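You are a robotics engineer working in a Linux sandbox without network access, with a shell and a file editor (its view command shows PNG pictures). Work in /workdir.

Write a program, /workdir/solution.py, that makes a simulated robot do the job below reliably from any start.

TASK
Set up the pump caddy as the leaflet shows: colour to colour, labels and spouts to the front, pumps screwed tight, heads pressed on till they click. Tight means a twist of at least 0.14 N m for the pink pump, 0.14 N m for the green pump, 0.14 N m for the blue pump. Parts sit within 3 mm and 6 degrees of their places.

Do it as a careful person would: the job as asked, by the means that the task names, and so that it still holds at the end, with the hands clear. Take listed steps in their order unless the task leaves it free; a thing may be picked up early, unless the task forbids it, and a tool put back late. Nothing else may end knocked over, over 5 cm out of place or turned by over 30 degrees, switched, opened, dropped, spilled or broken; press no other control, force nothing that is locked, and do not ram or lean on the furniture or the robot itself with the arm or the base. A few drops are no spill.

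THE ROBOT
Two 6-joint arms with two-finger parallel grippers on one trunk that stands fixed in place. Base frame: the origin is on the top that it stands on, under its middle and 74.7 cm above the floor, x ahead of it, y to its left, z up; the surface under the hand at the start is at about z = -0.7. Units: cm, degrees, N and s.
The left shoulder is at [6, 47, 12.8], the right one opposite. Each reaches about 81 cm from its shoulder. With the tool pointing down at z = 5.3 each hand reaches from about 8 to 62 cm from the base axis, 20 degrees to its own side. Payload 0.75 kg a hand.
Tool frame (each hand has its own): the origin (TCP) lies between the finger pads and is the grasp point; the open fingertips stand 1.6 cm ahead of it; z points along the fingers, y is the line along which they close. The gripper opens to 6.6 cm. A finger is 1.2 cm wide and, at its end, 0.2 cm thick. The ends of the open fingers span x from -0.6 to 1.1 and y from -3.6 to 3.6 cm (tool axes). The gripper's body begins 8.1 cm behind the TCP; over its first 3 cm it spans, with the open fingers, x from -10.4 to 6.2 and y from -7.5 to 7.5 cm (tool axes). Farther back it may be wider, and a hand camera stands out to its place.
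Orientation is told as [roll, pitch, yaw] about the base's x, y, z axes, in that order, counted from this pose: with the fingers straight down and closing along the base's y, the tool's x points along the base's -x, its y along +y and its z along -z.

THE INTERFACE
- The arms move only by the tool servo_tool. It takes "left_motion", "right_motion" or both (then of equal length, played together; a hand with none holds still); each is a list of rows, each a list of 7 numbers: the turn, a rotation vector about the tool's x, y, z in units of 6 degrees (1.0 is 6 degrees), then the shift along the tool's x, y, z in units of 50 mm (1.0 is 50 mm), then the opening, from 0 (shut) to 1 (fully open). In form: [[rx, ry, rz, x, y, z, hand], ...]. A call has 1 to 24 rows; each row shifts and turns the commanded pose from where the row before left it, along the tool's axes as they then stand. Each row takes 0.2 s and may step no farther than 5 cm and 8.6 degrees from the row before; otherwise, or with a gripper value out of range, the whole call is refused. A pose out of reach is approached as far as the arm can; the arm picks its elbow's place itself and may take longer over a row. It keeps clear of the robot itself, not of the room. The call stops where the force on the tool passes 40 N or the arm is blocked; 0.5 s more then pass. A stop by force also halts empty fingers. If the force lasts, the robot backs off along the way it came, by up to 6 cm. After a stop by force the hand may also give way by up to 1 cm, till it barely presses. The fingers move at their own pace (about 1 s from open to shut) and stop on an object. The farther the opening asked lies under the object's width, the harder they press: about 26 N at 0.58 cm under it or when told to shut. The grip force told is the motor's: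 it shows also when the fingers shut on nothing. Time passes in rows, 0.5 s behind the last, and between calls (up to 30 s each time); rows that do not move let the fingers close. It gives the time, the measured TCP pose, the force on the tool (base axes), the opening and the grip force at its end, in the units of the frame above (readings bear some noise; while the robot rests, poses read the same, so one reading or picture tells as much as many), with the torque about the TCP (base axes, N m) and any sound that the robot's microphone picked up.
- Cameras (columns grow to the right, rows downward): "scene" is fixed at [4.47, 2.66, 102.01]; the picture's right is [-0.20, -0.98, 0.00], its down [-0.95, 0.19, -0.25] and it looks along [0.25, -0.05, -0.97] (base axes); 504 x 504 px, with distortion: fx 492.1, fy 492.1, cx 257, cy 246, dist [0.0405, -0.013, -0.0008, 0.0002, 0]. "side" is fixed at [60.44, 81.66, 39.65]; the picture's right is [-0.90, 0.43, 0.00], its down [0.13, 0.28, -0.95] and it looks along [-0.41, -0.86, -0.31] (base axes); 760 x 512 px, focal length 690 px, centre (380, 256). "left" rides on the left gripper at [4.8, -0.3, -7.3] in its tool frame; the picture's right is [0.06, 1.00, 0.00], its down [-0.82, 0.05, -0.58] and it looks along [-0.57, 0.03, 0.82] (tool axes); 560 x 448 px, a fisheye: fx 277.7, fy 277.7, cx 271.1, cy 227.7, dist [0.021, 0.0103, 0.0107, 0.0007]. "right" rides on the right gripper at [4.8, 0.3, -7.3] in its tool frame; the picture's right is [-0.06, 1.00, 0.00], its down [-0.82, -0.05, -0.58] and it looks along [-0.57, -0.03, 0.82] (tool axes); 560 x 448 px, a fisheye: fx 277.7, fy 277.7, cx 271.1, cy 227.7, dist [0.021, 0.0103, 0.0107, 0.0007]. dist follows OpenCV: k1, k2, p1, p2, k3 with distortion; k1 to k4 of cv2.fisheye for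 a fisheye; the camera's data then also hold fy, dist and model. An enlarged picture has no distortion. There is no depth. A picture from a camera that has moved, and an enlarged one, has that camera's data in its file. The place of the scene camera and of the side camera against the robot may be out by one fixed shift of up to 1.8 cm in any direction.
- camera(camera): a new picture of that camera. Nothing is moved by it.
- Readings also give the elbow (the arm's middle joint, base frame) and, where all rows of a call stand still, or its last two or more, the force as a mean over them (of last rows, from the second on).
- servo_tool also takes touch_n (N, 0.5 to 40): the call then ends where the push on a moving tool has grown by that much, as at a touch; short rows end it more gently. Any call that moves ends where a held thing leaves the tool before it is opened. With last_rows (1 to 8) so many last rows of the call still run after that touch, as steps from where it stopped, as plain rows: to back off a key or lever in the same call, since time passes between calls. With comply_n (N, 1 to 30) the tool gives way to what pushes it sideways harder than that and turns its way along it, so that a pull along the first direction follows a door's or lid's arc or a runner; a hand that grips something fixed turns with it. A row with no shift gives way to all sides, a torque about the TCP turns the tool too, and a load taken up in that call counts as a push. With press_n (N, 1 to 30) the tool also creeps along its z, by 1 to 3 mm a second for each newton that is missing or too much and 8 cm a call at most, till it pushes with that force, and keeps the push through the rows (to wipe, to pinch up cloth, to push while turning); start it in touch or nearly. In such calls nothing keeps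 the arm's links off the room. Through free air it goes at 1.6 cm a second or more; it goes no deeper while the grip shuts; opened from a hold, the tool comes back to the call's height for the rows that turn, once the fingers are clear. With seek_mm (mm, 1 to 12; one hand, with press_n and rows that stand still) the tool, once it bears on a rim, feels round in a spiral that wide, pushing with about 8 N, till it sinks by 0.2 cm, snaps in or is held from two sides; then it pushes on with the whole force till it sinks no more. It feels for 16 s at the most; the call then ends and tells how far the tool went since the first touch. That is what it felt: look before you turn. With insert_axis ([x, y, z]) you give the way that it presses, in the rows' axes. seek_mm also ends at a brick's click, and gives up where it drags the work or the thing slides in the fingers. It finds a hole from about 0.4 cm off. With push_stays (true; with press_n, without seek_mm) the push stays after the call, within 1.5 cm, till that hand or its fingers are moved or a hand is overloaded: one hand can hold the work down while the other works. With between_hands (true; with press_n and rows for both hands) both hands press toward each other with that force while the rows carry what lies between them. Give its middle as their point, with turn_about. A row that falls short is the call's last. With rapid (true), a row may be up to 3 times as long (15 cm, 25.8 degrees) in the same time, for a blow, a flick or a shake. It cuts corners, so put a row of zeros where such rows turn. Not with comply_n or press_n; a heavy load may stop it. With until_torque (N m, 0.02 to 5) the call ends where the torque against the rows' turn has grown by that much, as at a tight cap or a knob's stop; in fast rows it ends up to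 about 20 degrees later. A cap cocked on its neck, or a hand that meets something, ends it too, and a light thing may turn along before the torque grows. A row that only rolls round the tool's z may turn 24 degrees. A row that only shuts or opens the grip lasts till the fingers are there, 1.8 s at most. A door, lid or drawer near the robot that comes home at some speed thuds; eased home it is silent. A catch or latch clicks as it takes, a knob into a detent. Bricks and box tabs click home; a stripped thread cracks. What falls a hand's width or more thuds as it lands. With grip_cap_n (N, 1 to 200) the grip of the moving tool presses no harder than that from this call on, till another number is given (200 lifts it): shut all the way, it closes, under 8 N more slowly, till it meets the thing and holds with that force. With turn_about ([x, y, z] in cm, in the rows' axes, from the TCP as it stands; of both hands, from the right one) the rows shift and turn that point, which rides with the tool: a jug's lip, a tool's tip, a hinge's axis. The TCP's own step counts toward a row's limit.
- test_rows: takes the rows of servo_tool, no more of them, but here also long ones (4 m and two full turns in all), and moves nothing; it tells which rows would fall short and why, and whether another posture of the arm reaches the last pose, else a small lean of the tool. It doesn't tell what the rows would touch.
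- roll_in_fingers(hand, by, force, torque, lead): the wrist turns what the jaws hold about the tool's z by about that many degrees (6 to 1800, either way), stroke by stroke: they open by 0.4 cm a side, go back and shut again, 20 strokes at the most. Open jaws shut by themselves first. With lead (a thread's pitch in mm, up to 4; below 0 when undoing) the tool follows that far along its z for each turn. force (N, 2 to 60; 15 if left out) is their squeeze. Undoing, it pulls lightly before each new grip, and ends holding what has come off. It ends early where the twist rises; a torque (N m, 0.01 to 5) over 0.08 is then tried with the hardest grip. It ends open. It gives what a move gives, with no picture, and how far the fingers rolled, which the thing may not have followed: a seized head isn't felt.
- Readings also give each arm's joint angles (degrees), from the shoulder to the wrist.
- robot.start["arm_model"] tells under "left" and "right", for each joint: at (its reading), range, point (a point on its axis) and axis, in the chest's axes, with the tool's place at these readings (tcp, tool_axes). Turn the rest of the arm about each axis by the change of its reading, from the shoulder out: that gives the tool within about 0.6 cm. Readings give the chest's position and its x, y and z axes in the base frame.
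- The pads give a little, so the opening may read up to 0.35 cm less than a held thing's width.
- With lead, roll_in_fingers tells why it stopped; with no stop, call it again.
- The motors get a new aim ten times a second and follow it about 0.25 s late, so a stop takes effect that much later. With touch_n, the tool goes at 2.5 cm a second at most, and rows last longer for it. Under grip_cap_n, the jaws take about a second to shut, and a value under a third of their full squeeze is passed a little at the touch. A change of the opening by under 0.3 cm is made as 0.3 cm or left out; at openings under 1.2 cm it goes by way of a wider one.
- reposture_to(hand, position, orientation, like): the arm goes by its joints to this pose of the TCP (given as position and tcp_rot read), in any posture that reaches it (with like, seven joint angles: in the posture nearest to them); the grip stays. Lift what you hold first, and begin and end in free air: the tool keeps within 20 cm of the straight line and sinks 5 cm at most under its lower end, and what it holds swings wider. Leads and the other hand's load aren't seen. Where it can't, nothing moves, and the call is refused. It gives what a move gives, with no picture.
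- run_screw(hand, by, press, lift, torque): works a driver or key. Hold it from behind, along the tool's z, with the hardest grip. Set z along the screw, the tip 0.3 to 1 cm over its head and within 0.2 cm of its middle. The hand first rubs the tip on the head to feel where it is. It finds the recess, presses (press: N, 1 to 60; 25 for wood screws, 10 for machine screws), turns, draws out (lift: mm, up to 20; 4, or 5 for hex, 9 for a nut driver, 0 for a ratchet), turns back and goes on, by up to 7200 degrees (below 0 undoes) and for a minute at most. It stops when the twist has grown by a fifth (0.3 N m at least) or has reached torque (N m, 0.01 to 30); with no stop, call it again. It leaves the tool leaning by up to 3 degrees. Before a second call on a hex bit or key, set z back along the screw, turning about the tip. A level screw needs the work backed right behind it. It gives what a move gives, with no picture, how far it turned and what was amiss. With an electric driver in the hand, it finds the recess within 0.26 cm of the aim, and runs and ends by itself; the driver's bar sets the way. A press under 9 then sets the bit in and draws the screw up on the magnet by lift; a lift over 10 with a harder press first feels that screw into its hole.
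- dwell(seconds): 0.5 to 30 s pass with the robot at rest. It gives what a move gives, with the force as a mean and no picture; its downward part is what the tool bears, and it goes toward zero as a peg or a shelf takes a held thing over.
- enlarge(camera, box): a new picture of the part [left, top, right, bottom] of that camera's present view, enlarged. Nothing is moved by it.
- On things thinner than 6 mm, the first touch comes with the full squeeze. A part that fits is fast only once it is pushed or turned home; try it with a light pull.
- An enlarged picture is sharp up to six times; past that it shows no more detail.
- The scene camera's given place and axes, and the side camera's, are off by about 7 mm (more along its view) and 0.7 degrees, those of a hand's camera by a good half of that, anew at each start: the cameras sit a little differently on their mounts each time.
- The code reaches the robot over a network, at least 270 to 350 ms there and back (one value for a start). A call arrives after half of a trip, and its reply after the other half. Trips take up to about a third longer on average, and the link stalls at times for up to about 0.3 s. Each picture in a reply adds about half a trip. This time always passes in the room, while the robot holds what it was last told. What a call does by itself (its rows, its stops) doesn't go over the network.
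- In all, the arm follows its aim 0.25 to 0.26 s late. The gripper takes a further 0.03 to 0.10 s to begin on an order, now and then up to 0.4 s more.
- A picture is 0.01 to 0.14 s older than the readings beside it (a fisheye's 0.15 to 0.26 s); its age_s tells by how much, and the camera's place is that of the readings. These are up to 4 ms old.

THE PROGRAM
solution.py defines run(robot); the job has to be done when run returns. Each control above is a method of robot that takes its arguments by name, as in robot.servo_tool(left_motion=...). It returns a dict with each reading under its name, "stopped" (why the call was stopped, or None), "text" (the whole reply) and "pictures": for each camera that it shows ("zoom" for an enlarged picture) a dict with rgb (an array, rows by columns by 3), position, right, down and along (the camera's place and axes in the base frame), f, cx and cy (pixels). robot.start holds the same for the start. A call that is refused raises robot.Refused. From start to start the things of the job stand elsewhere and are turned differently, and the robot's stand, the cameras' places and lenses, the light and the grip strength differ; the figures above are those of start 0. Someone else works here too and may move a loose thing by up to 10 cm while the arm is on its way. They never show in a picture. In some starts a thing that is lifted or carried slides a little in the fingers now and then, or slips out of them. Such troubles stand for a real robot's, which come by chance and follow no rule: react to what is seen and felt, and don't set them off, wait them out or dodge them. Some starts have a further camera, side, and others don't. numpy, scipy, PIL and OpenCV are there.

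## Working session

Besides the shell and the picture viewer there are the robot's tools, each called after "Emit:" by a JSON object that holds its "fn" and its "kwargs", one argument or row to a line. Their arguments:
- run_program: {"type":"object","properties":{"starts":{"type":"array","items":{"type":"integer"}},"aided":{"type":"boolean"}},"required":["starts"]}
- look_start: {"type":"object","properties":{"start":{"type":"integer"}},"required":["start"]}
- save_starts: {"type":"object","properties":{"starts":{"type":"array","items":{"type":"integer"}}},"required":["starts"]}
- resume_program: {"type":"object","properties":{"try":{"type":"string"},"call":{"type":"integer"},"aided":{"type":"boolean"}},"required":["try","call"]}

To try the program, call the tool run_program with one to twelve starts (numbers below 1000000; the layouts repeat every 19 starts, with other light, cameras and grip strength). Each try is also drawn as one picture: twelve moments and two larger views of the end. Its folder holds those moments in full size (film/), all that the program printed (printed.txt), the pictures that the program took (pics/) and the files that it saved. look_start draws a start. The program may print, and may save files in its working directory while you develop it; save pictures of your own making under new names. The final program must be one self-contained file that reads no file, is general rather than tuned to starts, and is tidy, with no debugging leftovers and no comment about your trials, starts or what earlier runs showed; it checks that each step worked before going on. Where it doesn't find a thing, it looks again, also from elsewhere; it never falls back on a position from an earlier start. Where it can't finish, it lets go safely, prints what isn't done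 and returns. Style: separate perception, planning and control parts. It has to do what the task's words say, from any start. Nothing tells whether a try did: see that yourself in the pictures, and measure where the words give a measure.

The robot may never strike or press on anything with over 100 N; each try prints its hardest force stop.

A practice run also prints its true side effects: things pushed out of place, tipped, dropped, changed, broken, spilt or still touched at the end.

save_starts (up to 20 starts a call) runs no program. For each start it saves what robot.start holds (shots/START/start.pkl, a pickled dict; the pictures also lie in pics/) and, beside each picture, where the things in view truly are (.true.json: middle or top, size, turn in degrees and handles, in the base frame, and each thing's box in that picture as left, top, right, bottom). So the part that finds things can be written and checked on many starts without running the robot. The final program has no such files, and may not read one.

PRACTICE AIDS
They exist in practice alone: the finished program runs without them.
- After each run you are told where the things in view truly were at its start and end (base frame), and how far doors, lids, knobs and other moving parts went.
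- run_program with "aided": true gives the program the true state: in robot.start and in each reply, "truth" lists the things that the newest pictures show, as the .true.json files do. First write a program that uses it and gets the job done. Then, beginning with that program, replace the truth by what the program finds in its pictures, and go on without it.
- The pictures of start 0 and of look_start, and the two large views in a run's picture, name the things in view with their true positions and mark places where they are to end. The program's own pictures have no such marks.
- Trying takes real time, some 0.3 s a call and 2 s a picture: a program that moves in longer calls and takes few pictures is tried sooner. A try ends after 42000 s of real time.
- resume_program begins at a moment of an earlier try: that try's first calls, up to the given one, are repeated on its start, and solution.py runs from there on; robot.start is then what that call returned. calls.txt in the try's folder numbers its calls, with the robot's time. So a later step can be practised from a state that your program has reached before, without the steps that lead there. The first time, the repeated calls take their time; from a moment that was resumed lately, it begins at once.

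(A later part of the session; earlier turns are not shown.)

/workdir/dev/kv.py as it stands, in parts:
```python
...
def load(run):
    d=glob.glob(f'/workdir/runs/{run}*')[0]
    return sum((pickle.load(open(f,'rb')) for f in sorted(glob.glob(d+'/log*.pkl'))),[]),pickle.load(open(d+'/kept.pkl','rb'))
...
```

View /workdir/v/a.png

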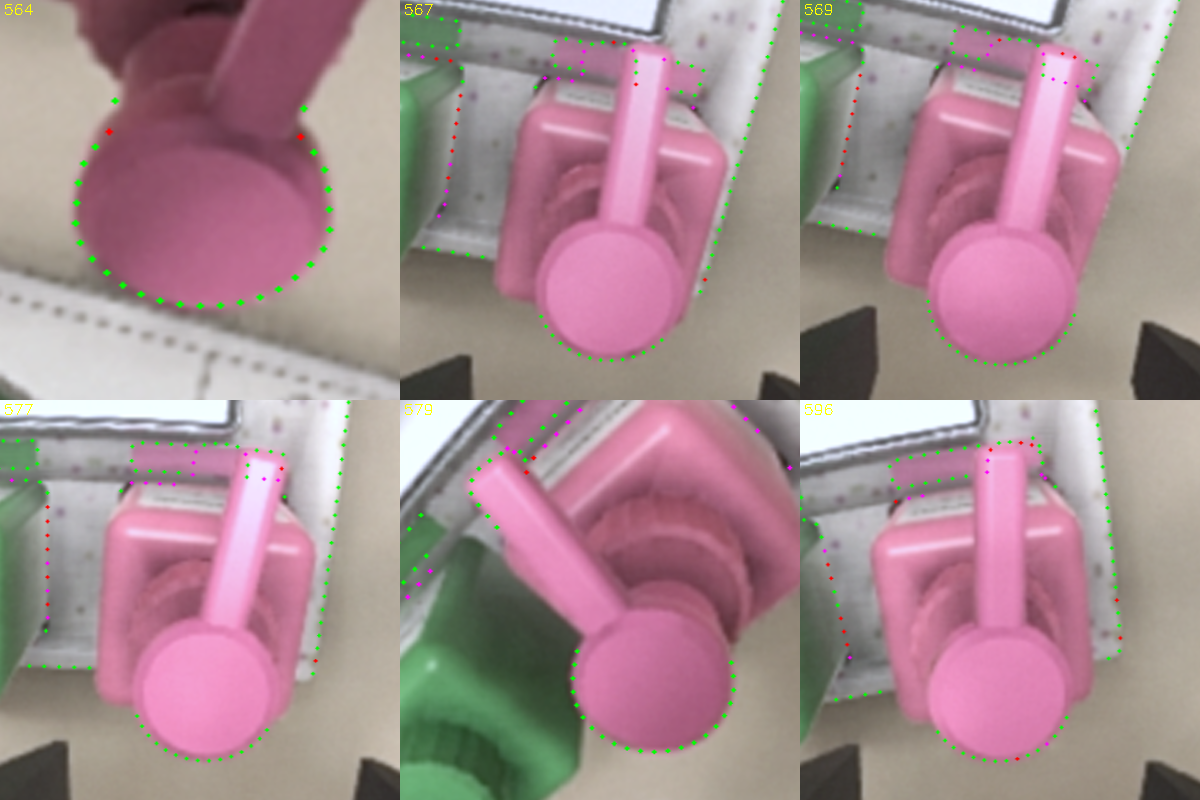

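```bash
cd /workdir; sed -n '/^def hidden/,$p' src/30_vision.py; grep -h inspect runs/016_start{2,13,17,0}/log.txt | grep head | cut -c1-120
```

```text
def hidden(eye, points, things, own=None, skip=None, colour=None):
    """Which points the things hide from the eye. Solids of `colour` also blot out what lies before them."""
    result, rays = np.zeros(len(points), bool), points - eye
    lengths = np.linalg.norm(rays, axis=1)
    for thing in things:
        local_eye, local_rays = apply(inverse(thing.pose), eye), rays @ thing.pose[:3, :3]
        for solid in thing.shape.solids:
            if solid is skip and thing is own:
                continue
            to_middle = solid.middle - local_eye
            near = np.linalg.norm(np.cross(local_rays, to_middle), axis=1) < (solid.radius + 0.3) * lengths
            near &= ~result
            if near.any():
                enter, leave = solid.crossing(local_eye, local_rays[near], -0.03 if thing is own else 0.12)
                end = np.inf if colour in COLOURS and solid.edge == colour else 1 - 0.3 / lengths[near]
                result[near] = (enter < leave) & (leave > 0) & (enter < end)
    return result


def expected_edges(picture, thing, things, spacing):
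    """Points on the thing's visible edges, about `spacing` pixels apart.

    Gives the points in the thing's frame, the edges' outward normals in the picture, their looks and weights.
    """
    eye = picture.pose[:3, 3]
    local_eye = apply(inverse(thing.pose), eye)
    lines = [(s.outline(local_eye), s, s) for s in thing.shape.solids if s.edge]
    lines += [(m.points, m, None) for m in thing.shape.marks if unit(local_eye - m.middle) @ m.normal > 0.15]
    found = []
    for line, source, solid in lines:
        line = np.vstack([line, line[:1]])
        corners = picture.project(apply(thing.pose, line))
        run = np.r_[0, np.cumsum(np.minimum(np.linalg.norm(np.diff(corners, axis=0), axis=1), 600) + 1e-6)]
        stops = np.linspace(0, run[-1], int(np.clip(run[-1] / spacing, 12, 160)), endpoint=False) + spacing / 3
        points, before, after = (np.stack([np.interp((stops + d) % run[-1], run, line[:, k]) for k in range(3)], -1)
                                 for d in (0, -1.0, 1.0))
        world = apply(thing.pose, points)
        pixels = picture.project(world)
        along = unit(picture.project(apply(thing.pose, after)) - picture.project(apply(thing.pose, before)))
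        normals = along[:, ::-1] * [1, -1]
        inward = picture.project(apply(thing.pose, points + 0.02 * (source.middle - points))) - pixels
        normals *= -source.way * np.sign((normals * inward).sum(1))[:, None]
        keep = picture.shows(pixels, 5)
        if keep.any():
            keep[keep] = ~hidden(eye, world[keep], things, thing, solid, source.edge if solid else None)
        if keep.any():
            found.append((points[keep], normals[keep], source.edge, source.weight))
    return found


def find_edges(picture, pixels, normals, look, reach):
    """Searches across each expected edge. Gives how far off the edge lies (pixels) and how sure that is."""
    steps = np.arange(-math.ceil(reach) - 3.5, math.ceil(reach) + 3.51, 0.5)
    grid = pixels[:, None] + steps[None, :, None] * normals[:, None]
    side = normals[:, None, ::-1] * [1, -1]
    rgb = sum(picture.sample(picture.rgb, grid + k * side) for k in (-1, 0, 1)) / 3

    def at(profile, offset):
        return profile[:, 6 + offset:profile.shape[1] - 6 + offset]

    def flanks(profile):
        return sum(at(profile, -k) for k in (3, 4, 5, 6)) / 4, sum(at(profile, k) for k in (3, 4, 5, 6)) / 4

    slope = np.linalg.norm(at(rgb, 2) + at(rgb, 1) - at(rgb, -1) - at(rgb, -2), axis=-1) / 2
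    inner, outer = flanks(rgb.mean(-1))
    plain = ramp(slope / (inner + outer + 0.1), 0.03, 0.12)
    if picture.fisheye:
        plain *= ramp(outer, 0.15, 0.25)
    if look in COLOURS:
        fits = ramp(np.subtract(*flanks(picture.sample(picture.mask(look), grid))), 0.3, 0.8) * ramp(slope, 0.01, 0.05)
    elif look == "any":
        fits = plain
    else:
        fits = ramp((inner - outer) / (inner + outer + 0.1) * (1 if look == "light" else -1), 0.015, 0.08)
        if picture.fisheye and look == "light":
            fits *= ramp(inner, 0.2, 0.3)
    if reach < 3 and look != "dark":
        fits = np.maximum(fits, 0.5 * plain)  # gloss and shade can spoil an edge's look
    peak = (slope[:, 1:-1] >= slope[:, :-2]) & (slope[:, 1:-1] > slope[:, 2:])
    places = steps[7:-7]
    merit = peak * (fits * np.sqrt(slope))[:, 1:-1] * np.exp(-0.7 * (places / reach) ** 2)
    rows, best = np.arange(len(pixels)), merit.argmax(1)
    left, middle, right = (slope[rows, best + k] for k in range(3))
    offsets = places[best] + 0.25 * (left - right) / np.minimum(left - 2 * middle + right, -1e-9)
    sure = np.where(merit[rows, best] > 0, fits[rows, best + 1], 0.0)
    return np.where(sure > 0, offsets, 0.0), sure


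class Fit:
    """Adjusts the camera's pose and the poses of the uncertain things until their edges lie on the picture's.

    `camera_spread` is the covariance of the camera's pose, None if that is fixed; `riders` move with the
    camera and only hide things.
    Afterwards `poses`, `spreads`, `support` (the share of a thing's visible edges that were met) and
    `count` (how many were) hold the outcome by the things' names, the camera's under "camera".
    """

    EDGE_NOISE = 1.0  # pixels; generous, since neighbouring samples err alike
    LEAST_REACH = 2.2

    def __init__(self, picture, things, camera_spread=None, riders=(), spacing=5.0):
        self.picture, self.spacing = picture, spacing
        self.riders = [t.at(seen=False) for t in riders]
        self.things = [t.at(t.pose, t.spread, t.seen) for t in things] + self.riders
        self.free = [("camera", picture, camera_spread)] if camera_spread is not None else []
        self.free += [(t.name, t, t.spread) for t in self.things if t.spread is not None]
        self.priors = [owner.pose for _, owner, _ in self.free]
        self.slots = {name: slice(6 * k, 6 * k + 6) for k, (name, _, _) in enumerate(self.free)}
        self.weight = self.prior_weight = np.linalg.inv(block_diag(*[covariance for _, _, covariance in self.free]))
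        self.match(self.LEAST_REACH)
        widest = np.clip(2.5 * self.blur(), 4.0, 60.0)
        for reach in np.geomspace(widest, self.LEAST_REACH, 2 + int(math.log(widest / self.LEAST_REACH, 1.7))):
            self.match(reach)
            for share in (0.6, 0.35, 0.25):
                self.adjust(max(share * reach, 0.6))
        self.report()

    def match(self, reach):
        self.matches = []
        for thing in self.things:
            edges = expected_edges(self.picture, thing, self.things, self.spacing) if thing.seen else []
            for points, normals, look, weight in edges:
                pixels = self.picture.project(apply(thing.pose, points))
                offsets, sure = find_edges(self.picture, pixels, normals, look, reach)
                self.matches.append((thing, points, normals, (pixels * normals).sum(1) + offsets, sure, weight))

    def misses(self, thing, points, normals, targets):
        return targets - (self.picture.project(apply(thing.pose, points)) * normals).sum(1)

    def rates(self, thing, points, normals):
        """How far each edge point moves across its edge for each unknown."""
        world = apply(thing.pose, points)
        across = (self.picture.project(world[None] + np.vstack([np.zeros(3), 1e-3 * np.eye(3)])[:, None]) * normals).sum(-1)
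        gradient = (across[1:] - across[0]).T / 1e-3
        J = np.zeros((len(points), len(self.weight)))
        if "camera" in self.slots:
            J[:, self.slots["camera"]] = -np.c_[gradient, np.cross(world - self.picture.pose[:3, 3], gradient)]
        if thing.name in self.slots:
            J[:, self.slots[thing.name]] = np.c_[gradient, np.cross(world - thing.pose[:3, 3], gradient)]
        return J

    def blur(self):
        """How many pixels the edges may lie from where they are expected."""
        if not self.matches:
            return 0.0
        J = np.vstack([self.rates(*match[:3]) for match in self.matches])
        return math.sqrt((J @ np.linalg.inv(self.prior_weight) * J).sum(1).mean())

    def adjust(self, tolerance):
        weight = self.prior_weight.copy()
        pull = weight @ np.concatenate([twist_between(owner.pose, prior)
                                        for (_, owner, _), prior in zip(self.free, self.priors)])
        for thing, points, normals, targets, sure, trust in self.matches:
            J, miss = self.rates(thing, points, normals), self.misses(thing, points, normals, targets)
            w = sure * trust / (1 + (miss / tolerance) ** 2) ** 2 / max(self.EDGE_NOISE, tolerance) ** 2
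            weight += J.T @ (J * w[:, None])
            pull += J.T @ (miss * w)
        step, camera = np.linalg.solve(weight, pull), self.picture.pose
        for name, owner, _ in self.free:
            owner.pose = nudged(owner.pose, step[self.slots[name]])
        for rider in self.riders:
            rider.pose = self.picture.pose @ inverse(camera) @ rider.pose
        self.weight = weight

    def report(self):
        covariance = np.linalg.inv(self.weight)
        self.spreads = {name: covariance[s, s] for name, s in self.slots.items()}
        self.poses = {t.name: t.pose for t in self.things}
        self.poses["camera"] = self.picture.pose
        met, expected = (dict.fromkeys(self.poses, 0.0) for _ in range(2))
        for thing, points, normals, targets, sure, trust in self.matches:
            good = (abs(self.misses(thing, points, normals, targets)) < 1.3) & (sure > 0.25)
            for name in (thing.name, "camera"):
                met[name] += trust * good.sum()
                expected[name] += trust * len(good)
        self.count = met
        self.support = {name: met[name] / max(expected[name], 1.0) for name in met}
[509 950] inspect pink head False True None
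[509 950] inspect green head True True (array([-0.00,  2.72, 12.38]), '-0.2')
[509 950] inspect blue head False True None
[512 958] inspect pink head True True (array([-7.28,  2.61, 12.50]), '-1.4')
[512 958] inspect blue head True True (array([  7.25,   2.74,  12.41]), '-0.7')
[494 912] inspect pink head False True None
[494 912] inspect green head True True (array([  0.03,   2.59,  12.43]), '1.3')
[494 912] inspect blue head False True None
[497 921] inspect pink head True True (array([-7.24,  2.57, 12.38]), '0.4')
[497 921] inspect blue head False True None
[499 925] inspect blue head True True (array([  7.17,   2.67,  12.40]), '-0.3')
[573 1092] inspect pink head True True (array([-7.18,  2.74, 12.38]), '-1.8')
[573 1092] inspect green head True True (array([  0.02,   2.53,  12.40]), '-0.6')
[573 1092] inspect blue head False True None
[577 1106] inspect blue head True True (array([  7.19,   2.82,  12.37]), '0.3')
[663 1234] inspect pink head True False (array([-7.23,  2.65, 12.66]), '3.1')
[663 1234] inspect green head True True (array([  0.04,   2.66,  12.37]), '0.4')
[663 1234] inspect blue head True True (array([  7.20,   2.67,  12.55]), '0.1')
[665 1238] inspect pink head False False None
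[668 1247] inspect pink head True False (array([-7.22,  2.61, 12.67]), '3.2')
[705 1309] inspect pink head True True (array([-7.03,  2.54, 12.66]), '-2.0')
[705 1309] inspect green head True True (array([  0.08,   2.67,  12.40]), '0.3')
[705 1309] inspect blue head False True None
[709 1322] inspect blue head True True (array([  7.22,   2.67,  12.51]), '-0.2')
```

```bash
cd /workdir; sed -n '/^CADDY_SIZE/,$p' src/20_models.py
```

```text
CADDY_SIZE = np.array([22.44, 12.44, 3.6])
POCKET_PITCH, POCKET_Y, POCKET_WIDTH, POCKET_FLOOR = 7.2, 2.65, 5.04, 0.8
STRIP_Y, STRIP_SIZE = -0.66, (4.4, 0.845)
SLOT_Y, SLOT_SIZE, SLOT_FLOOR = -3.43, (16.23, 4.02), 2.6
TROUGH_SIZE, TROUGH_WALL = np.array([16.0, 3.8, 2.0]), 0.15
BOTTLE_WIDTH, BOTTLE_SHOULDER, BOTTLE_HEIGHT = 4.84, 9.08, 10.5
LABEL_HEIGHT, LABEL_SIZE = 5.75, (3.66, 4.28)
COLLAR_RADIUS, COLLAR_HEIGHT, STEM_TOP, TUBE_LENGTH = 1.585, 1.8, 3.39, 7.8
HEAD_RADIUS, HEAD_HEIGHT, SPOUT_REACH = 1.25, 2.3, 4.22
COLLAR_SEAT, HEAD_SEAT = 9.25, 2.3  # heights of a collar on its bottle and of a head on its collar
RACK_LENGTH, RACK_HEIGHT = 20.5, 8.45
BOARD_FRONT, BOARD_THICKNESS, LEAFLET_FOOT = -11.0, 0.9, 23.2
FULL_OPENING, FINGERTIP = 6.6, 1.6

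_AROUND = np.arange(16) * math.pi / 8
SUPPORT_DIRECTIONS = np.vstack(
    [np.c_[np.cos(_AROUND) * math.cos(e), np.sin(_AROUND) * math.cos(e), np.full(16, math.sin(e))]
     for e in (-math.pi / 4, 0, math.pi / 4)] + [Z, -Z])


class Solid:
    """A convex piece of a shape. `edge` tells how its outline looks; None if it only hides things."""

    way = 1

    def __init__(self, vertices, edge=None, weight=1.0):
        self.vertices, self.edge, self.weight = np.asarray(vertices, float), edge, weight
        self.middle = self.vertices.mean(0)
        self.radius = np.linalg.norm(self.vertices - self.middle, axis=1).max()
        few = len(self.vertices) <= 24
        self.normals = np.unique(ConvexHull(self.vertices).equations[:, :3].round(6), axis=0) if few \
            else SUPPORT_DIRECTIONS
        self.offsets = (self.vertices @ self.normals.T).max(0)

    def crossing(self, eye, rays, margin):
        """Where lines from the eye enter and leave the solid grown by margin, in lengths of their rays."""
        rate = rays @ self.normals.T
        with np.errstate(divide="ignore", invalid="ignore"):
            t = (self.offsets + margin - self.normals @ eye) / np.where(rate == 0, 1e-12, rate)
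        return np.where(rate < 0, t, -np.inf).max(1), np.where(rate >= 0, t, np.inf).min(1)

    def distance(self, points):
        """How far points lie outside the solid at the least; negative inside."""
        return (points @ self.normals.T - self.offsets).max(-1)

    def skin(self, spacing):
        """Points all over the surface, about `spacing` apart."""
        points = [self.vertices]
        for a, b, c in self.vertices[ConvexHull(self.vertices).simplices]:
            n = math.ceil(2 * max(np.linalg.norm(b - a), np.linalg.norm(c - a), np.linalg.norm(c - b)) / spacing)
            i, j = np.nonzero(np.add.outer(np.arange(n + 1), np.arange(n + 1)) <= n)
            points.append(a + np.outer(i / n, b - a) + np.outer(j / n, c - a))
        points = np.vstack(points)
        return points[np.unique(np.round(points / spacing), axis=0, return_index=True)[1]]

    def outline(self, eye):
        """The closed line on the solid that the eye sees as its outline."""
        along = unit(self.middle - eye)
        right = unit(np.cross(along, X if abs(along[0]) < 0.9 else Y))
        rays = self.vertices - eye
        flat = np.c_[rays @ right, rays @ np.cross(along, right)] / np.maximum(rays @ along, 1e-3)[:, None]
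        return self.vertices[cv2.convexHull(flat.astype(np.float32), returnPoints=False)[:, 0]]


class Mark:
    """A closed flat line on a shape's surface that shows as an edge. With `way` -1 the look is that of its outside."""

    def __init__(self, points, normal, edge, weight=1.0, way=1):
        self.points, self.normal = np.asarray(points, float), np.asarray(normal, float)
        self.edge, self.weight, self.way = edge, weight, way
        self.middle = self.points.mean(0)


class Shape:
    def __init__(self, solids, marks=()):
        self.solids, self.marks = list(solids), list(marks)
        self.vertices = np.vstack([s.vertices for s in self.solids])

    def skin(self):
        return np.vstack([s.skin(0.9) for s in self.solids])


def ring(radius, z, count=40):
    a = np.arange(count) * 2 * math.pi / count
    return np.c_[radius * np.cos(a), radius * np.sin(a), np.full(count, z)]


def lathe(*profile):
    return np.vstack([ring(radius, z) for radius, z in profile])


def oblong(x, y, z, width, depth, radius=0.0):
    a = np.linspace(0, math.pi / 2, 6 if radius else 1)
    return np.vstack([
        np.c_[x + sx * (width / 2 - radius) + radius * np.cos(a + k * math.pi / 2),
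              y + sy * (depth / 2 - radius) + radius * np.sin(a + k * math.pi / 2), np.full(len(a), z)]
        for k, (sx, sy) in enumerate(((1, 1), (-1, 1), (-1, -1), (1, -1)))])


def block(low, high, corner=0.0, top=0.0, foot=0.0):
    """A box with rounded upright corners and rounded top and foot edges."""
    (x, y), (width, depth) = (np.add(low, high) / 2)[:2], np.subtract(high, low)[:2]
    layers = []
    for z, radius, way in ((low[2], foot, 1), (high[2], top, -1)):
        for a in np.linspace(0, math.pi / 2, 5 if radius else 1):
            inset = radius * (1 - math.cos(a))
            layers.append(oblong(x, y, z + way * radius * (1 - math.sin(a)), width - 2 * inset, depth - 2 * inset,
                                 max(corner - inset, 0.01) if corner else 0.0))
    return np.vstack(layers)


def upright_oblong(x, y, z, width, height):
    return np.array([[x + sx * width / 2, y, z + sz * height / 2] for sx, sz in ((1, 1), (-1, 1), (-1, -1), (1, -1))])


def caddy_shape(order):
    """The caddy with its pockets' colours in this order from left to right."""
    half, top = CADDY_SIZE / 2, CADDY_SIZE[2]
    marks = [Mark(oblong(0, SLOT_Y, top, *SLOT_SIZE, 0.44), Z, "dark")]
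    for colour, x in zip(order, (-POCKET_PITCH, 0, POCKET_PITCH)):
        marks += [Mark(oblong(x, STRIP_Y, top + 0.03, *STRIP_SIZE), Z, colour),
                  Mark(oblong(x, POCKET_Y, top, POCKET_WIDTH, POCKET_WIDTH, 0.44), Z, "dark")]
    body = block([-half[0], 0.04 - half[1], 0], [half[0], 0.04 + half[1], top], 0.45, 0.31, 0.2)
    return Shape([Solid(body, "light", 0.3)], marks)


@functools.lru_cache(maxsize=None)
def bottle_shape(colour, labelled=False):
    half = BOTTLE_WIDTH / 2
    label = Mark(upright_oblong(0, -half - 0.02, LABEL_HEIGHT, *LABEL_SIZE), -Y, colour, way=-1)
    return Shape([Solid(block([-half, -half, 0], [half, half, BOTTLE_SHOULDER], 0.6, 0.55, 0.5), colour),
                  Solid(lathe((1.16, BOTTLE_SHOULDER), (1.16, 10.2), (1.1, BOTTLE_HEIGHT)), colour)],
                 [Mark(ring(0.875, BOTTLE_HEIGHT), Z, "dark")] + ([label] if labelled else []))


def pump_shape(colour):
    """The origin lies on the collar's lower rim."""
    collar = lathe((COLLAR_RADIUS, 0), (COLLAR_RADIUS, COLLAR_HEIGHT - 0.2), (COLLAR_RADIUS - 0.2, COLLAR_HEIGHT))
    return Shape([Solid(collar, colour),
                  Solid(lathe((0.4, COLLAR_HEIGHT), (0.4, STEM_TOP - 0.1), (0.3, STEM_TOP)), "any"),
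                  Solid(lathe((0.25, 0), (0.25, -TUBE_LENGTH)), "any"),
                  Solid(lathe((0.6, 0), (0.6, -1.6), (0.25, -2.2)))])


def head_shape(colour):
    disc = lathe((0.94, 1.04), (HEAD_RADIUS, 1.6), (HEAD_RADIUS, 2.07), (1.05, HEAD_HEIGHT))
    return Shape([Solid(disc, colour), Solid(lathe((0.94, 0), (0.94, 1.04)), colour),
                  Solid(block([-0.42, -SPOUT_REACH, 1.33], [0.42, 0, 2.15], 0.27, 0.27, 0.27), colour)])


def trough_shape():
    half = TROUGH_SIZE / 2
    return Shape([Solid(block([-half[0], -half[1], 0], [half[0], half[1], TROUGH_SIZE[2]], 0.35))],
                 [Mark(oblong(0, 0, TROUGH_SIZE[2], *TROUGH_SIZE[:2] - 2 * TROUGH_WALL, 0.3), Z, "dark")])


def box_corners(xs, ys, zs):
    return np.array(list(itertools.product(xs, ys, zs)), float)


def box_shape(*boxes):
    return Shape([Solid(box_corners(*box)) for box in boxes])


def leaflet_shape():
    return Shape([Solid([[x, y, z] for x in (-27, 15) for y, z in ((LEAFLET_FOOT, 0), (42.5, 0), (42.5, 26.5))])])


def rack_shape():
    """The pumps' rack: a bench along its frame's y."""
    across, end = (-2.05, 2.05), RACK_LENGTH / 2
    return box_shape((across, (-end, end), (RACK_HEIGHT - 0.85, RACK_HEIGHT)),
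                     *[(across, (way * end, way * (end - 0.87)), (0, RACK_HEIGHT)) for way in (-1, 1)])


WORK_TOP = box_shape(((-90, 90), (-60, 60), (-9, -BOARD_THICKNESS)), ((-90, 30), (BOARD_FRONT, 43), (-9, 0)))
NEXT_STATION = box_shape(((-85, -37), (14.5, 45), (0, 8.5)), ((-85, -54), (8, 45), (0, 12)), ((-85, -34), (26, 45), (0, 27)))
ROBOT_STANDS = box_shape(((-6.5, 6.5), (-6.5, 6.5), (-2, 6)), ((-4, 4), (-4, 4), (0, 90)),
                         *[box for y in (-47, 47) for box in (((-20, 20), (y - 13, y + 13), (-2, 2)),
                                                              ((-12, 13), (y - 7, y + 7), (0, 16)))])

# The hand's body in the tool's frame: the fingers' rail, the two cameras and the wrist.
HAND_BODY = box_shape(((-3, 3), (-7.5, 7.5), (-11.1, -7.5)), ((-10.4, -3), (-2.6, 2.6), (-15, -8.6)),
                      ((3, 6.2), (-1.5, 1.5), (-10, -7.0)), ((-3, 3), (-3.5, 3.5), (-22, -11.1)))

# One finger in the tool's frame, with its pad at y = 0: a wedge on a wider knuckle.
FINGER_WEDGE = np.vstack([box_corners((-0.154, 0.752), (0.012, 0.256), (FINGERTIP,)),
                          box_corners((-1.689, 1.666), (0.411, 2.271), (-3.0,))])
FINGER_KNUCKLE = np.vstack([box_corners((-1.75, 1.65), (0.42, 2.3), (-3.0,)),
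                            box_corners((-2.5, 2.4), (0.6, 3.6), (-4.8, -7.5))])


@functools.lru_cache(maxsize=None)
def fingers_shape(opening):
    """Both fingers in the tool's frame."""
    return Shape([Solid((piece + [0, opening / 2, 0]) * [1, way, 1], edge)
                  for piece, edge in ((FINGER_WEDGE, "dark"), (FINGER_KNUCKLE, None)) for way in (1, -1)])


class Thing:
    """A shape at a pose. `spread` is the covariance of that pose; None if the pose is taken as known."""

    def __init__(self, name, shape, place, spread=None, seen=True):
        self.name, self.shape, self.pose, self.spread = name, shape, place, spread
        self.seen = seen  # False: it hides other things, but its own edges are not used

    def at(self, place=None, spread=None, seen=True):
        return Thing(self.name, self.shape, self.pose if place is None else place, spread, seen)
```

```bash
cd /workdir/dev; grep -E "^\[(494|497|499) " ../runs/016_start13/log.txt | grep -v inspect | cut -c1-150; python3 kv.py 016_start13 2 620 0 494,497,499
```

```text
[494 912] fix right sup 0.85 n 148 [-0.02  0.06  0.00 -0.03  0.09  0.02]
[494 912] measure pink head sup 0.00 n 3 [-0.01  0.02  0.04  0.00  0.00  0.01] at [-7.16  2.53 12.48]
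[494 912] measure pink head sup 0.00 n 3 [-0.05  0.09  0.03  0.00  0.00  0.10] at [-7.21  2.60 12.47]
[494 912] measure pink head sup 0.00 n 3 [-0.01  0.03  0.06  0.25 -0.02  0.04] at [-7.17  2.54 12.50]
[494 912] measure green head sup 1.00 n 23 [ 0.01  0.04 -0.02 -0.01 -0.00 -0.05] at [  0.03   2.59  12.43]
[494 912] measure blue head sup 0.00 n 5 [ 0.00  0.03  0.01 -0.01 -0.00 -0.42] at [  7.17   2.67  12.48]
[494 912] measure blue head sup 0.00 n 5 [-0.00 -0.03 -0.02 -0.01 -0.00 -1.10] at [  7.17   2.61  12.45]
[494 912] measure blue head sup 0.00 n 5 [ 0.01 -0.00 -0.05 -0.49 -0.21 -0.94] at [  7.18   2.64  12.42]
[497 921] fix right sup 0.66 n 51 [ 0.00 -0.00  0.02  0.06 -0.01  0.00]
[497 921] measure pink head sup 0.94 n 32 [-0.08  0.05 -0.06  0.08  0.00  0.64] at [-7.24  2.57 12.38]
[497 921] measure blue head sup 0.00 n 0 [ 0.00  0.00  0.00  0.00  0.00  0.00] at [  7.17   2.64  12.47]
[497 921] measure blue head sup 0.00 n 0 [ 0.00  0.00  0.00  0.00  0.00  0.00] at [  7.17   2.64  12.47]
[497 921] measure blue head sup 0.00 n 0 [ 0.00  0.00  0.00  0.00  0.00  0.00] at [  7.17   2.64  12.47]
[499 925] fix right sup 0.58 n 40 [ 0.01  0.01  0.01  0.05  0.01  0.01]
[499 925] measure blue head sup 0.92 n 22 [-0.00  0.03 -0.07  0.09  0.00 -0.57] at [  7.17   2.67  12.40]
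```

View /workdir/v/a.png

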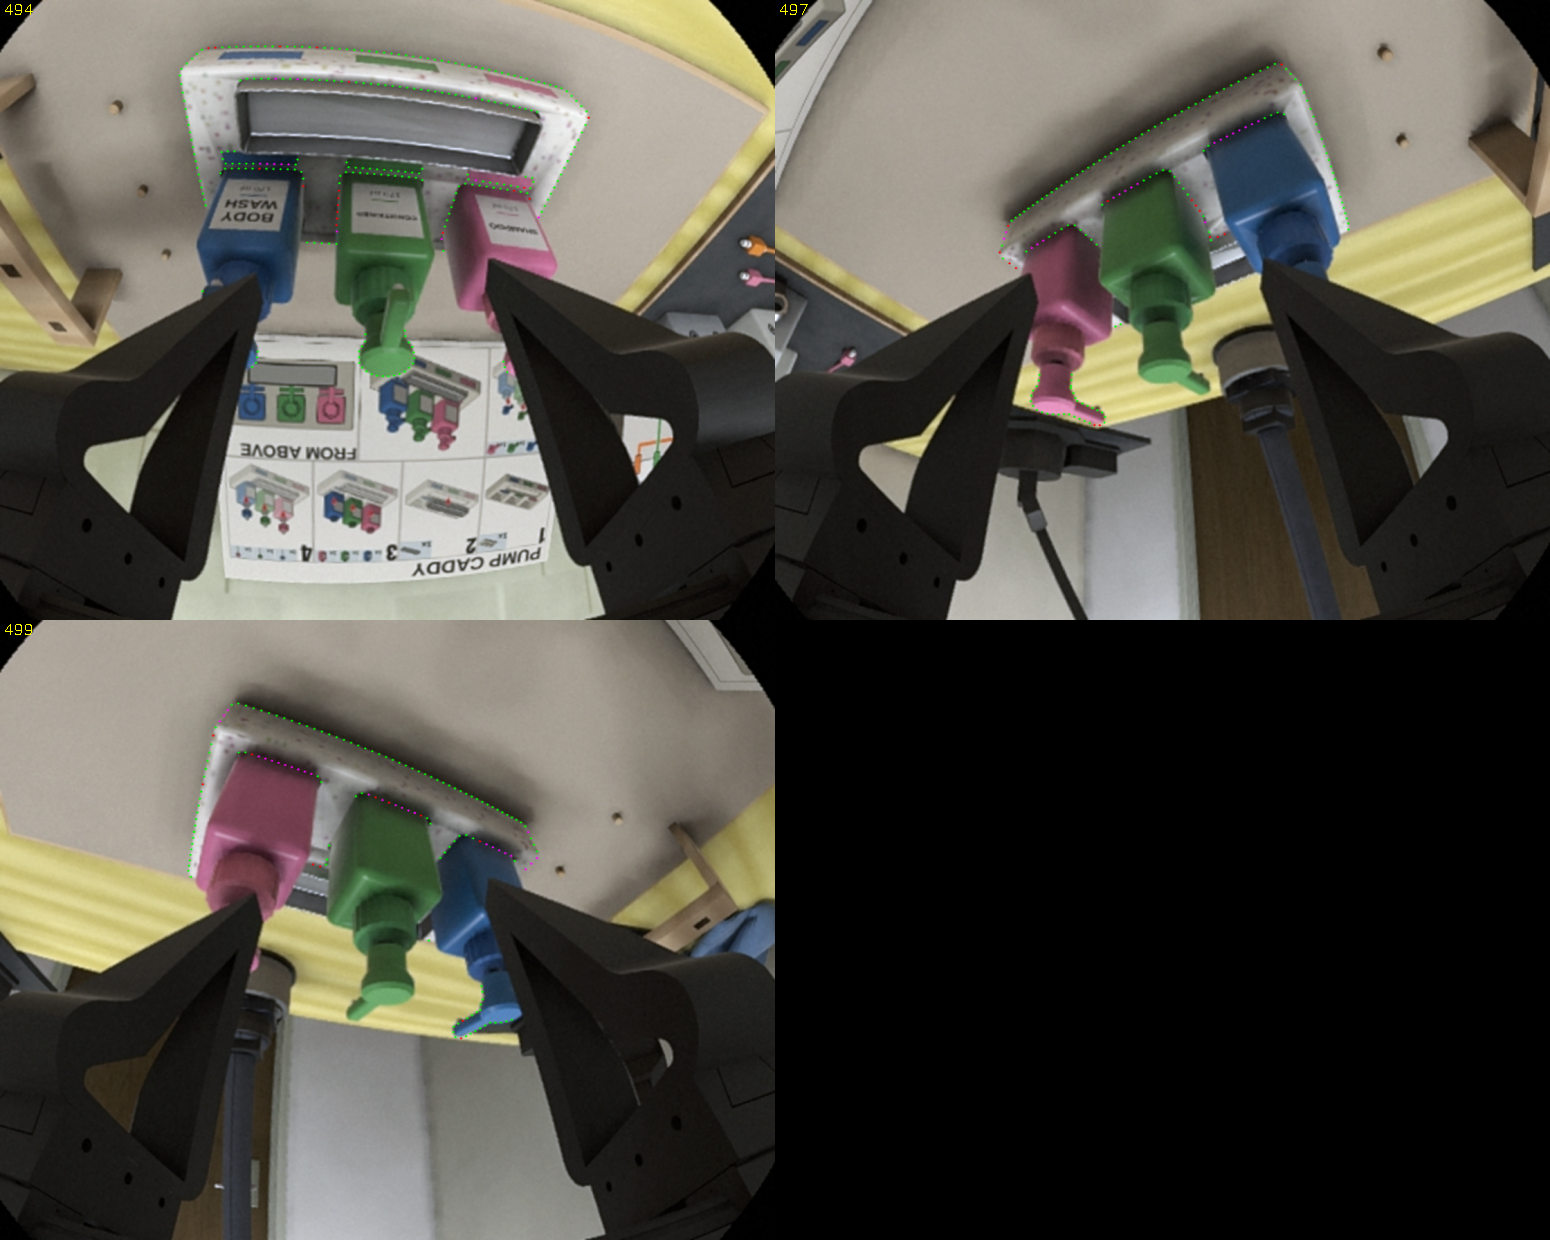

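```bash
cd /workdir/dev; cat > t23.py <<'E'
from kv import *
L,K=load(sys.argv[1]); side=sys.argv[2]
for i in range(int(sys.argv[3]),int(sys.argv[4])):
    n,k,o=L[i]
    if side+'_position' in o: print(i,n[:3],len(k.get(side+'_motion',[])),np.r_[o[side+'_position'],o[side+'_tcp_rot']],o[side+'_width'],o[side+'_contact_force'][2],o[side+'_wrist_torque'][2])
E
python3 t23.py 016_start0 right 345 398; python3 --version
```

```text
346 ser 8 [  32.18   -4.11   14.12    1.10    1.10 -155.40] 4.8 4.2 -0.01
347 ser 5 [  32.17   -4.13   13.08    1.30    0.90 -155.40] 4.8 -1.0 0.01
348 ser 1 [  32.12   -4.23   12.81    1.50    0.30 -155.40] 3.08 1.8 0.01
349 ser 4 [  32.10   -4.21   12.81    1.70    0.40 -155.30] 3.08 3.4 0.02
350 ser 24 [ 32.05  -4.24  12.64   0.50  -1.80 -78.40] 3.08 -0.3 0.06
351 ser 1 [ 32.04  -4.23  12.63   0.50  -1.80 -78.60] 4.77 2.6 0.0
352 ser 13 [  31.94   -4.31   12.43    2.10   -0.30 -156.20] 4.77 -0.5 -0.02
353 rep 0 [  31.93   -4.32   12.42    2.40   -0.20 -156.30] 4.77 -2.9 0.03
355 ser 3 [  32.01   -4.22   12.68    1.90    0.10 -156.30] 4.77 -2.7 0.03
356 ser 3 [  32.16   -4.09   12.99    1.60    0.50 -156.40] 4.77 -5.0 -0.01
357 ser 3 [  32.14   -4.19   12.93    1.70    0.30 -156.40] 4.77 0.9 0.02
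358 ser 1 [  32.11   -4.21   12.89    1.80    0.30 -156.30] 3.06 1.2 -0.01
359 ser 4 [  32.11   -4.21   12.89    1.70    0.30 -156.30] 3.06 5.8 0.04
360 ser 24 [ 32.01  -4.13  12.76   0.40  -1.70 -77.90] 3.06 2.5 -0.02
361 ser 1 [ 31.93  -4.23  12.55   0.10  -2.10 -78.40] 4.75 -1.8 -0.02
362 ser 13 [  31.93   -4.25   12.42    2.10   -0.30 -157.50] 4.75 0.1 -0.02
363 rep 0 [  31.88   -4.30   12.42    2.20   -0.50 -157.30] 4.75 -4.0 0.01
365 ser 3 [  32.03   -4.27   12.42    2.10   -0.20 -156.90] 4.75 -4.6 -0.01
366 ser 3 [  32.17   -4.17   12.62    1.80    0.10 -157.00] 4.75 -4.3 0.0
367 ser 3 [  32.16   -4.17   12.76    1.70    0.20 -156.80] 4.75 0.0 -0.02
368 ser 1 [  32.08   -4.20   12.76    1.80   -0.10 -156.50] 3.1 0.3 -0.02
369 ser 4 [  32.08   -4.20   12.76    1.80   -0.10 -156.50] 3.1 9.1 0.0
370 ser 24 [ 32.06  -4.24  12.60   0.20  -2.00 -78.30] 3.1 0.0 0.08
371 ser 1 [ 32.06  -4.24  12.59   0.20  -1.90 -78.50] 4.82 2.1 0.03
372 ser 13 [  31.88   -4.32   12.29    2.20   -0.80 -157.70] 4.82 -1.6 -0.04
373 rep 0 [  31.86   -4.38   12.34    2.40   -1.00 -157.40] 4.82 -3.3 0.02
375 ser 3 [  32.03   -4.17   12.46    2.00   -0.20 -156.90] 4.82 -4.6 0.0
376 ser 3 [  32.03   -4.17   12.54    1.90   -0.10 -156.90] 4.82 -2.8 -0.01
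377 ser 3 [  32.19   -4.07   12.57    1.60    0.40 -156.90] 4.82 1.3 -0.02
378 ser 3 [  32.27   -4.12   12.67    1.40    0.30 -156.50] 4.82 1.0 0.02
379 ser 1 [  32.18   -4.25   12.68    1.60   -0.10 -156.50] 3.08 -0.6 -0.03
380 ser 4 [  32.18   -4.25   12.69    1.60   -0.10 -156.50] 3.08 3.2 -0.02
381 ser 24 [ 32.14  -4.18  12.52  -1.20  -0.90 -17.10] 3.08 2.7 -0.24
382 ser 1 [ 32.19  -4.21  12.51  -1.20  -1.00 -18.70] 3.06 7.1 0.05
383 ser 1 [ 32.19  -4.20  12.51  -1.10  -1.00 -21.90] 3.06 5.5 0.25
384 ser 1 [ 32.15  -4.16  12.51  -1.00  -1.10 -25.80] 3.06 4.8 0.28
385 ser 1 [ 32.17  -4.11  12.50  -0.90  -1.10 -25.70] 4.75 2.8 0.0
386 ser 10 [  32.11   -4.22   12.50    1.60   -0.20 -158.60] 4.75 -2.9 0.02
387 rep 0 [  32.06   -4.28   12.49    1.70   -0.40 -158.40] 4.75 -1.6 0.0
389 ser 3 [  32.24   -4.23   12.50    1.70    0.10 -157.50] 4.75 1.7 -0.01
390 ser 3 [  32.28   -4.08   12.46    1.40    0.40 -157.00] 4.75 2.7 0.02
391 ser 1 [  32.29   -4.09   12.44    1.40    0.40 -157.00] 3.1 0.5 0.05
392 ser 4 [  32.29   -4.09   12.45    1.40    0.40 -157.00] 3.1 4.2 -0.02
393 ser 1 [  32.28   -4.10   12.44    1.40    0.50 -160.00] 3.1 2.0 0.31
394 ser 1 [  32.32   -4.05   12.40    1.30    0.60 -160.00] 4.8 1.0 -0.01
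395 ser 1 [  32.29   -4.12   12.34    1.40    0.40 -158.30] 4.8 3.1 0.0
396 rep 0 [  32.23   -4.17   12.33    1.60    0.20 -158.30] 4.8 -4.5 0.0
Python 3.13.15
```

```bash
cd /workdir; cat src/32_search.py; sed -n '1,/^def hidden/p' src/30_vision.py
```

```text
# ======================================================================================
# Perception: searching a picture for the caddy and the parts
# ======================================================================================

def blobs(layer):
    """The pixels of each connected patch of a layer."""
    count, labels, boxes, _ = cv2.connectedComponentsWithStats((layer > 0.4).astype(np.uint8))
    return [np.argwhere(labels[y:y + h, x:x + w] == k)[:, ::-1] + [x, y]
            for k, (x, y, w, h, area) in enumerate(boxes) if k and area >= 6]


def caddy_guesses(picture, robot_at):
    """Poses that the caddy may have, facing the robot, each with its colours' order: three colour strips in a row."""
    strips = []
    for colour in COLOURS:
        strips.append([])
        for pixels in blobs(picture.mask(colour)):
            points = picture.on_level(pixels[::1 + len(pixels) // 400], CADDY_SIZE[2])
            sizes, ways = np.linalg.eigh(np.cov(points[:, :2].T))
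            width, length = np.sqrt(12 * np.maximum(sizes, 0))
            if 2.0 < length < 7.0 and width < 0.5 * length:
                strips[-1].append((points.mean(0), ways[:, 1], colour))
    guesses = []
    for trio in itertools.product(*strips):
        middle = np.mean([point for point, _, _ in trio], axis=0)
        right = unit(np.cross(middle - robot_at, Z))
        trio = sorted(trio, key=lambda strip: strip[0] @ right)
        span = trio[2][0] - trio[0][0]
        fault = (abs(np.linalg.norm(span) / (2 * POCKET_PITCH) - 1) / 0.2 + np.linalg.norm(trio[1][0] - middle) / 0.8
                 + max(1 - abs(way @ unit(span[:2])) for _, way, _ in trio) / 0.1)
        if fault < 2:
            place = level_pose(*middle[:2], 0, heading(span)) @ level_pose(0, -STRIP_Y, 0)
            guesses.append((fault, place, [colour for _, _, colour in trio]))
    return [guess[1:] for guess in sorted(guesses, key=lambda guess: guess[0])]


def paint(picture, place, solids, corner, size, scale):
    """The solids' silhouette, in a window of the picture that begins at `corner` and is scaled."""
    canvas = np.zeros((size[1], size[0]), np.uint8)
    for solid in solids:
        pixels = (picture.project(apply(place, solid.vertices)) + 0.5) * scale - 0.5 - corner
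        hull = cv2.convexHull(np.round(np.clip(pixels, -9000, 9000) * 16).astype(np.int32))
        cv2.fillConvexPoly(canvas, hull, 255, cv2.LINE_8, 4)
    return canvas.astype(np.float32) / 255


class Search:
    """Compares a part's silhouette with the pixels of its colour. A perfect match scores 1."""

    PIXELS_PER_CM, RIM = 6.0, 0.7

    def __init__(self, picture, part, others, distance, board_saturation):
        self.picture, self.part = picture, part
        self.scale = min(self.PIXELS_PER_CM * distance / picture.f[0], 2.0)
        self.rim = max(2, round(self.RIM * self.scale * picture.f[0] / distance))
        own = picture.mask(part.colour) if part.colour else picture.greyness(board_saturation)
        own = self.filled(cv2.resize(own, None, fx=self.scale, fy=self.scale, interpolation=cv2.INTER_AREA))
        size = own.shape[::-1]
        taken, covered = np.zeros_like(own), np.zeros_like(own)
        for other in others:
            alike = not part.colour or getattr(other, "colour", None) == part.colour
            silhouette = paint(picture, other.pose, other.shape.solids, 0, size, self.scale)
            layer = taken if alike else covered
            if alike or isinstance(other, Part):
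                np.maximum(layer, cv2.dilate(silhouette, np.ones((3, 3))), out=layer)
        self.own = own * (1 - taken)
        self.inside = np.maximum(self.own, 0.55 * np.maximum(covered, taken * own))

    @staticmethod
    def filled(layer):
        outlines = cv2.findContours((layer > 0.4).astype(np.uint8), cv2.RETR_CCOMP, cv2.CHAIN_APPROX_SIMPLE)
        for outline, links in zip(outlines[0], outlines[1][0] if outlines[0] else []):
            if links[3] >= 0 and cv2.contourArea(outline) < 60 * Search.PIXELS_PER_CM ** 2:
                cv2.drawContours(layer, [outline], 0, 1.0, cv2.FILLED)
        return layer

    @staticmethod
    def window(layer, corner, size):
        shift = np.array([[1, 0, -corner[0]], [0, 1, -corner[1]]], np.float32)
        return cv2.warpAffine(layer, shift, (int(size[0]), int(size[1])), flags=cv2.INTER_NEAREST)

    def match(self, place, play):
        """The best score within `play` scaled pixels of this pose, and the pose shifted to there."""
        picture, body = self.picture, self.part.body
        pixels = picture.project(apply(place, np.vstack([s.vertices for s in body]))) * self.scale
        corner = np.floor(pixels.min(0)).astype(int) - self.rim - 1
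        size = np.ceil(pixels.max(0)).astype(int) + self.rim + 2 - corner
        if size.max() > 600:
            return 0.0, place
        shape = paint(picture, place, body, corner, size, self.scale)
        rim = cv2.dilate(shape, cv2.getStructuringElement(cv2.MORPH_ELLIPSE, (2 * self.rim + 1,) * 2)) - shape
        inside, around = (cv2.matchTemplate(self.window(layer, corner - play, size + 2 * play), template, cv2.TM_CCORR)
                          for layer, template in ((self.inside, shape), (self.own, rim)))
        _, score, _, best = cv2.minMaxLoc((inside - 0.8 * around) / max(shape.sum(), 1.0))
        middle = apply(place, self.part.middle)
        moved = picture.on_level(picture.project(middle) + (np.array(best) - play) / self.scale, middle[2])
        return score, shifted(place, moved - middle)

    def candidates(self):
        """Resting poses that explain a patch of the part's colour, the best for each patch, best first."""
        part, found = self.part, []
        for pixels in blobs(self.own):
            if len(pixels) < (1.0 if part.colour else 3.0) * (self.rim / self.RIM) ** 2:
                continue
            centre = (pixels.mean(0) + 0.5) / self.scale - 0.5
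            play = np.minimum(np.ptp(pixels, axis=0) // 2 + 2, 60)
            tried = []
            for up in part.ups:
                height = apply(part.resting(up, 0, 0, 0, 0), part.middle)[2]
                x, y, _ = self.picture.on_level(centre, height)
                ground = ground_level(x, y)
                x, y, _ = self.picture.on_level(centre, height + ground)
                if not in_work_area(x, y - 6):
                    continue
                period = part.period if abs(up[2]) == 1 else part.FULL_TURN
                for yaw in np.arange(0, max(period, 0.1), 15 * DEG):
                    tried.append((*self.match(part.resting(up, yaw, x, y, ground), play), up))
            for up in part.ups:
                fitting = [(score, place) for score, place, way in tried if way is up and score > 0.3
                           and in_work_area(*apply(place, part.middle)[:2])]
                if fitting:
                    found.append(self.polish(max(fitting, key=lambda match: match[0])[1]))
        return sorted(found, key=lambda match: -match[0])

    def polish(self, place):
        for step in (6 * DEG, 2.5 * DEG):
            middle = pose(position=apply(place, self.part.middle))
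            score, place = max((self.match(middle @ pose(rot(Z * turn)) @ inverse(middle) @ place, 3)
                                for turn in (0, -step, step)), key=lambda match: match[0])
        return score, place


# ======================================================================================
# Perception: pictures
# ======================================================================================

HUE_RANGES = {"pink": (318, 366), "green": (88, 160), "blue": (198, 240)}


def ramp(value, low, high):
    return np.clip((value - low) / (high - low), 0, 1)


class Picture:
    """A white-balanced picture with its lens. `pose` is the camera's: x right, y down, z along the view."""

    def __init__(self, data, white=None):
        self.f = np.array([data["f"], data.get("fy", data["f"])])
        self.centre = np.array([data["cx"], data["cy"]])
        self.fisheye = data.get("model") == "fisheye"
        self.dist = np.asarray(data.get("dist", np.zeros(5)), float)
        self.told = rigid(pose(np.c_[data["right"], data["down"], data["along"]], data["position"]))
        self.pose = self.told
        self.white = self.white_of(data["rgb"]) if white is None else white
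        self.rgb = (data["rgb"] / self.white).astype(np.float32)
        self.size = np.array(self.rgb.shape[1::-1])
        self.hsv = cv2.cvtColor(cv2.GaussianBlur(self.rgb, (0, 0), 0.6), cv2.COLOR_RGB2HSV)
        self._masks = {}

    @staticmethod
    def white_of(rgb):
        pixels = cv2.blur(rgb, (3, 3)).reshape(-1, 3).astype(float)
        darkest = pixels.min(1)
        return np.maximum(np.median(pixels[darkest >= np.percentile(darkest, 96)], axis=0), 1.0)

    def mask(self, colour):
        """How well each pixel fits the colour, from 0 to 1."""
        if colour not in self._masks:
            hue, saturation, value = cv2.split(self.hsv)
            low, high = HUE_RANGES[colour]
            off = abs((hue - (low + high) / 2 + 180) % 360 - 180) - (high - low) / 2
            self._masks[colour] = (ramp(off, 6, -2) * ramp(saturation, 0.14, 0.26)
                                   * ramp(saturation * value, 0.03, 0.06)).astype(np.float32)
        return self._masks[colour]

    def greyness(self, board_saturation):
        """How much greyer than the work board each pixel is, from 0 to 1."""
        share = cv2.GaussianBlur(self.hsv[..., 1], (0, 0), 0.8) / board_saturation
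        return ramp(share, 0.85, 0.55).astype(np.float32)

    def lens(self, local):
        """Pixels of points given in the camera's frame."""
        x, y, z = local[..., 0], local[..., 1], local[..., 2]
        if self.fisheye:
            r = np.maximum(np.hypot(x, y), 1e-9)
            angle = np.arctan2(r, z)
            scale = angle * np.polyval(np.r_[self.dist[3::-1], 1], np.minimum(angle, 1.4) ** 2) / r
            return np.stack([x * scale, y * scale], -1) * self.f + self.centre
        x, y = x / np.maximum(z, 1e-3), y / np.maximum(z, 1e-3)
        k1, k2, p1, p2, k3 = self.dist
        r2 = np.minimum(x * x + y * y, 1.5)
        scale = 1 + r2 * (k1 + r2 * (k2 + r2 * k3))
        return np.stack([x * scale + 2 * p1 * x * y + p2 * (r2 + 2 * x * x),
                         y * scale + 2 * p2 * x * y + p1 * (r2 + 2 * y * y)], -1) * self.f + self.centre

    def project(self, points):
        return self.lens(apply(inverse(self.pose), points))

    def rays(self, pixels):
        pixels = np.asarray(pixels, float)
        flat = (pixels - self.centre) / self.f
        for _ in range(8):
            r = np.maximum(np.linalg.norm(flat, axis=-1, keepdims=True), 1e-9)
            local = np.concatenate([flat / r * np.sin(r), np.cos(r)] if self.fisheye else [flat, np.ones_like(r)], -1)
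            flat = flat + 0.8 * (pixels - self.lens(local)) / self.f
        return unit(local) @ self.pose[:3, :3].T

    def on_level(self, pixels, z):
        """The points at height z that show at these pixels."""
        rays, eye = self.rays(pixels), self.pose[:3, 3]
        return eye + rays * ((z - eye[2]) / np.minimum(rays[..., 2:], -1e-3))

    def shows(self, pixels, margin=3.0):
        inside = np.all((pixels > margin) & (pixels < self.size - 1 - margin), axis=-1)
        if self.fisheye:
            inside &= np.linalg.norm((pixels - self.centre) / self.f, axis=-1) < 1.06
        return inside

    @staticmethod
    def sample(layer, pixels):
        pixels = np.atleast_2d(pixels).astype(np.float32)
        grid = pixels if pixels.ndim == 3 else pixels[:, None]
        values = cv2.remap(layer, grid, None, cv2.INTER_LINEAR, borderMode=cv2.BORDER_REPLICATE)
        return values if pixels.ndim == 3 else values[:, 0]


# ======================================================================================
# Perception: fitting models to the edges in a picture
# ======================================================================================

def hidden(eye, points, things, own=None, skip=None, colour=None):
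```

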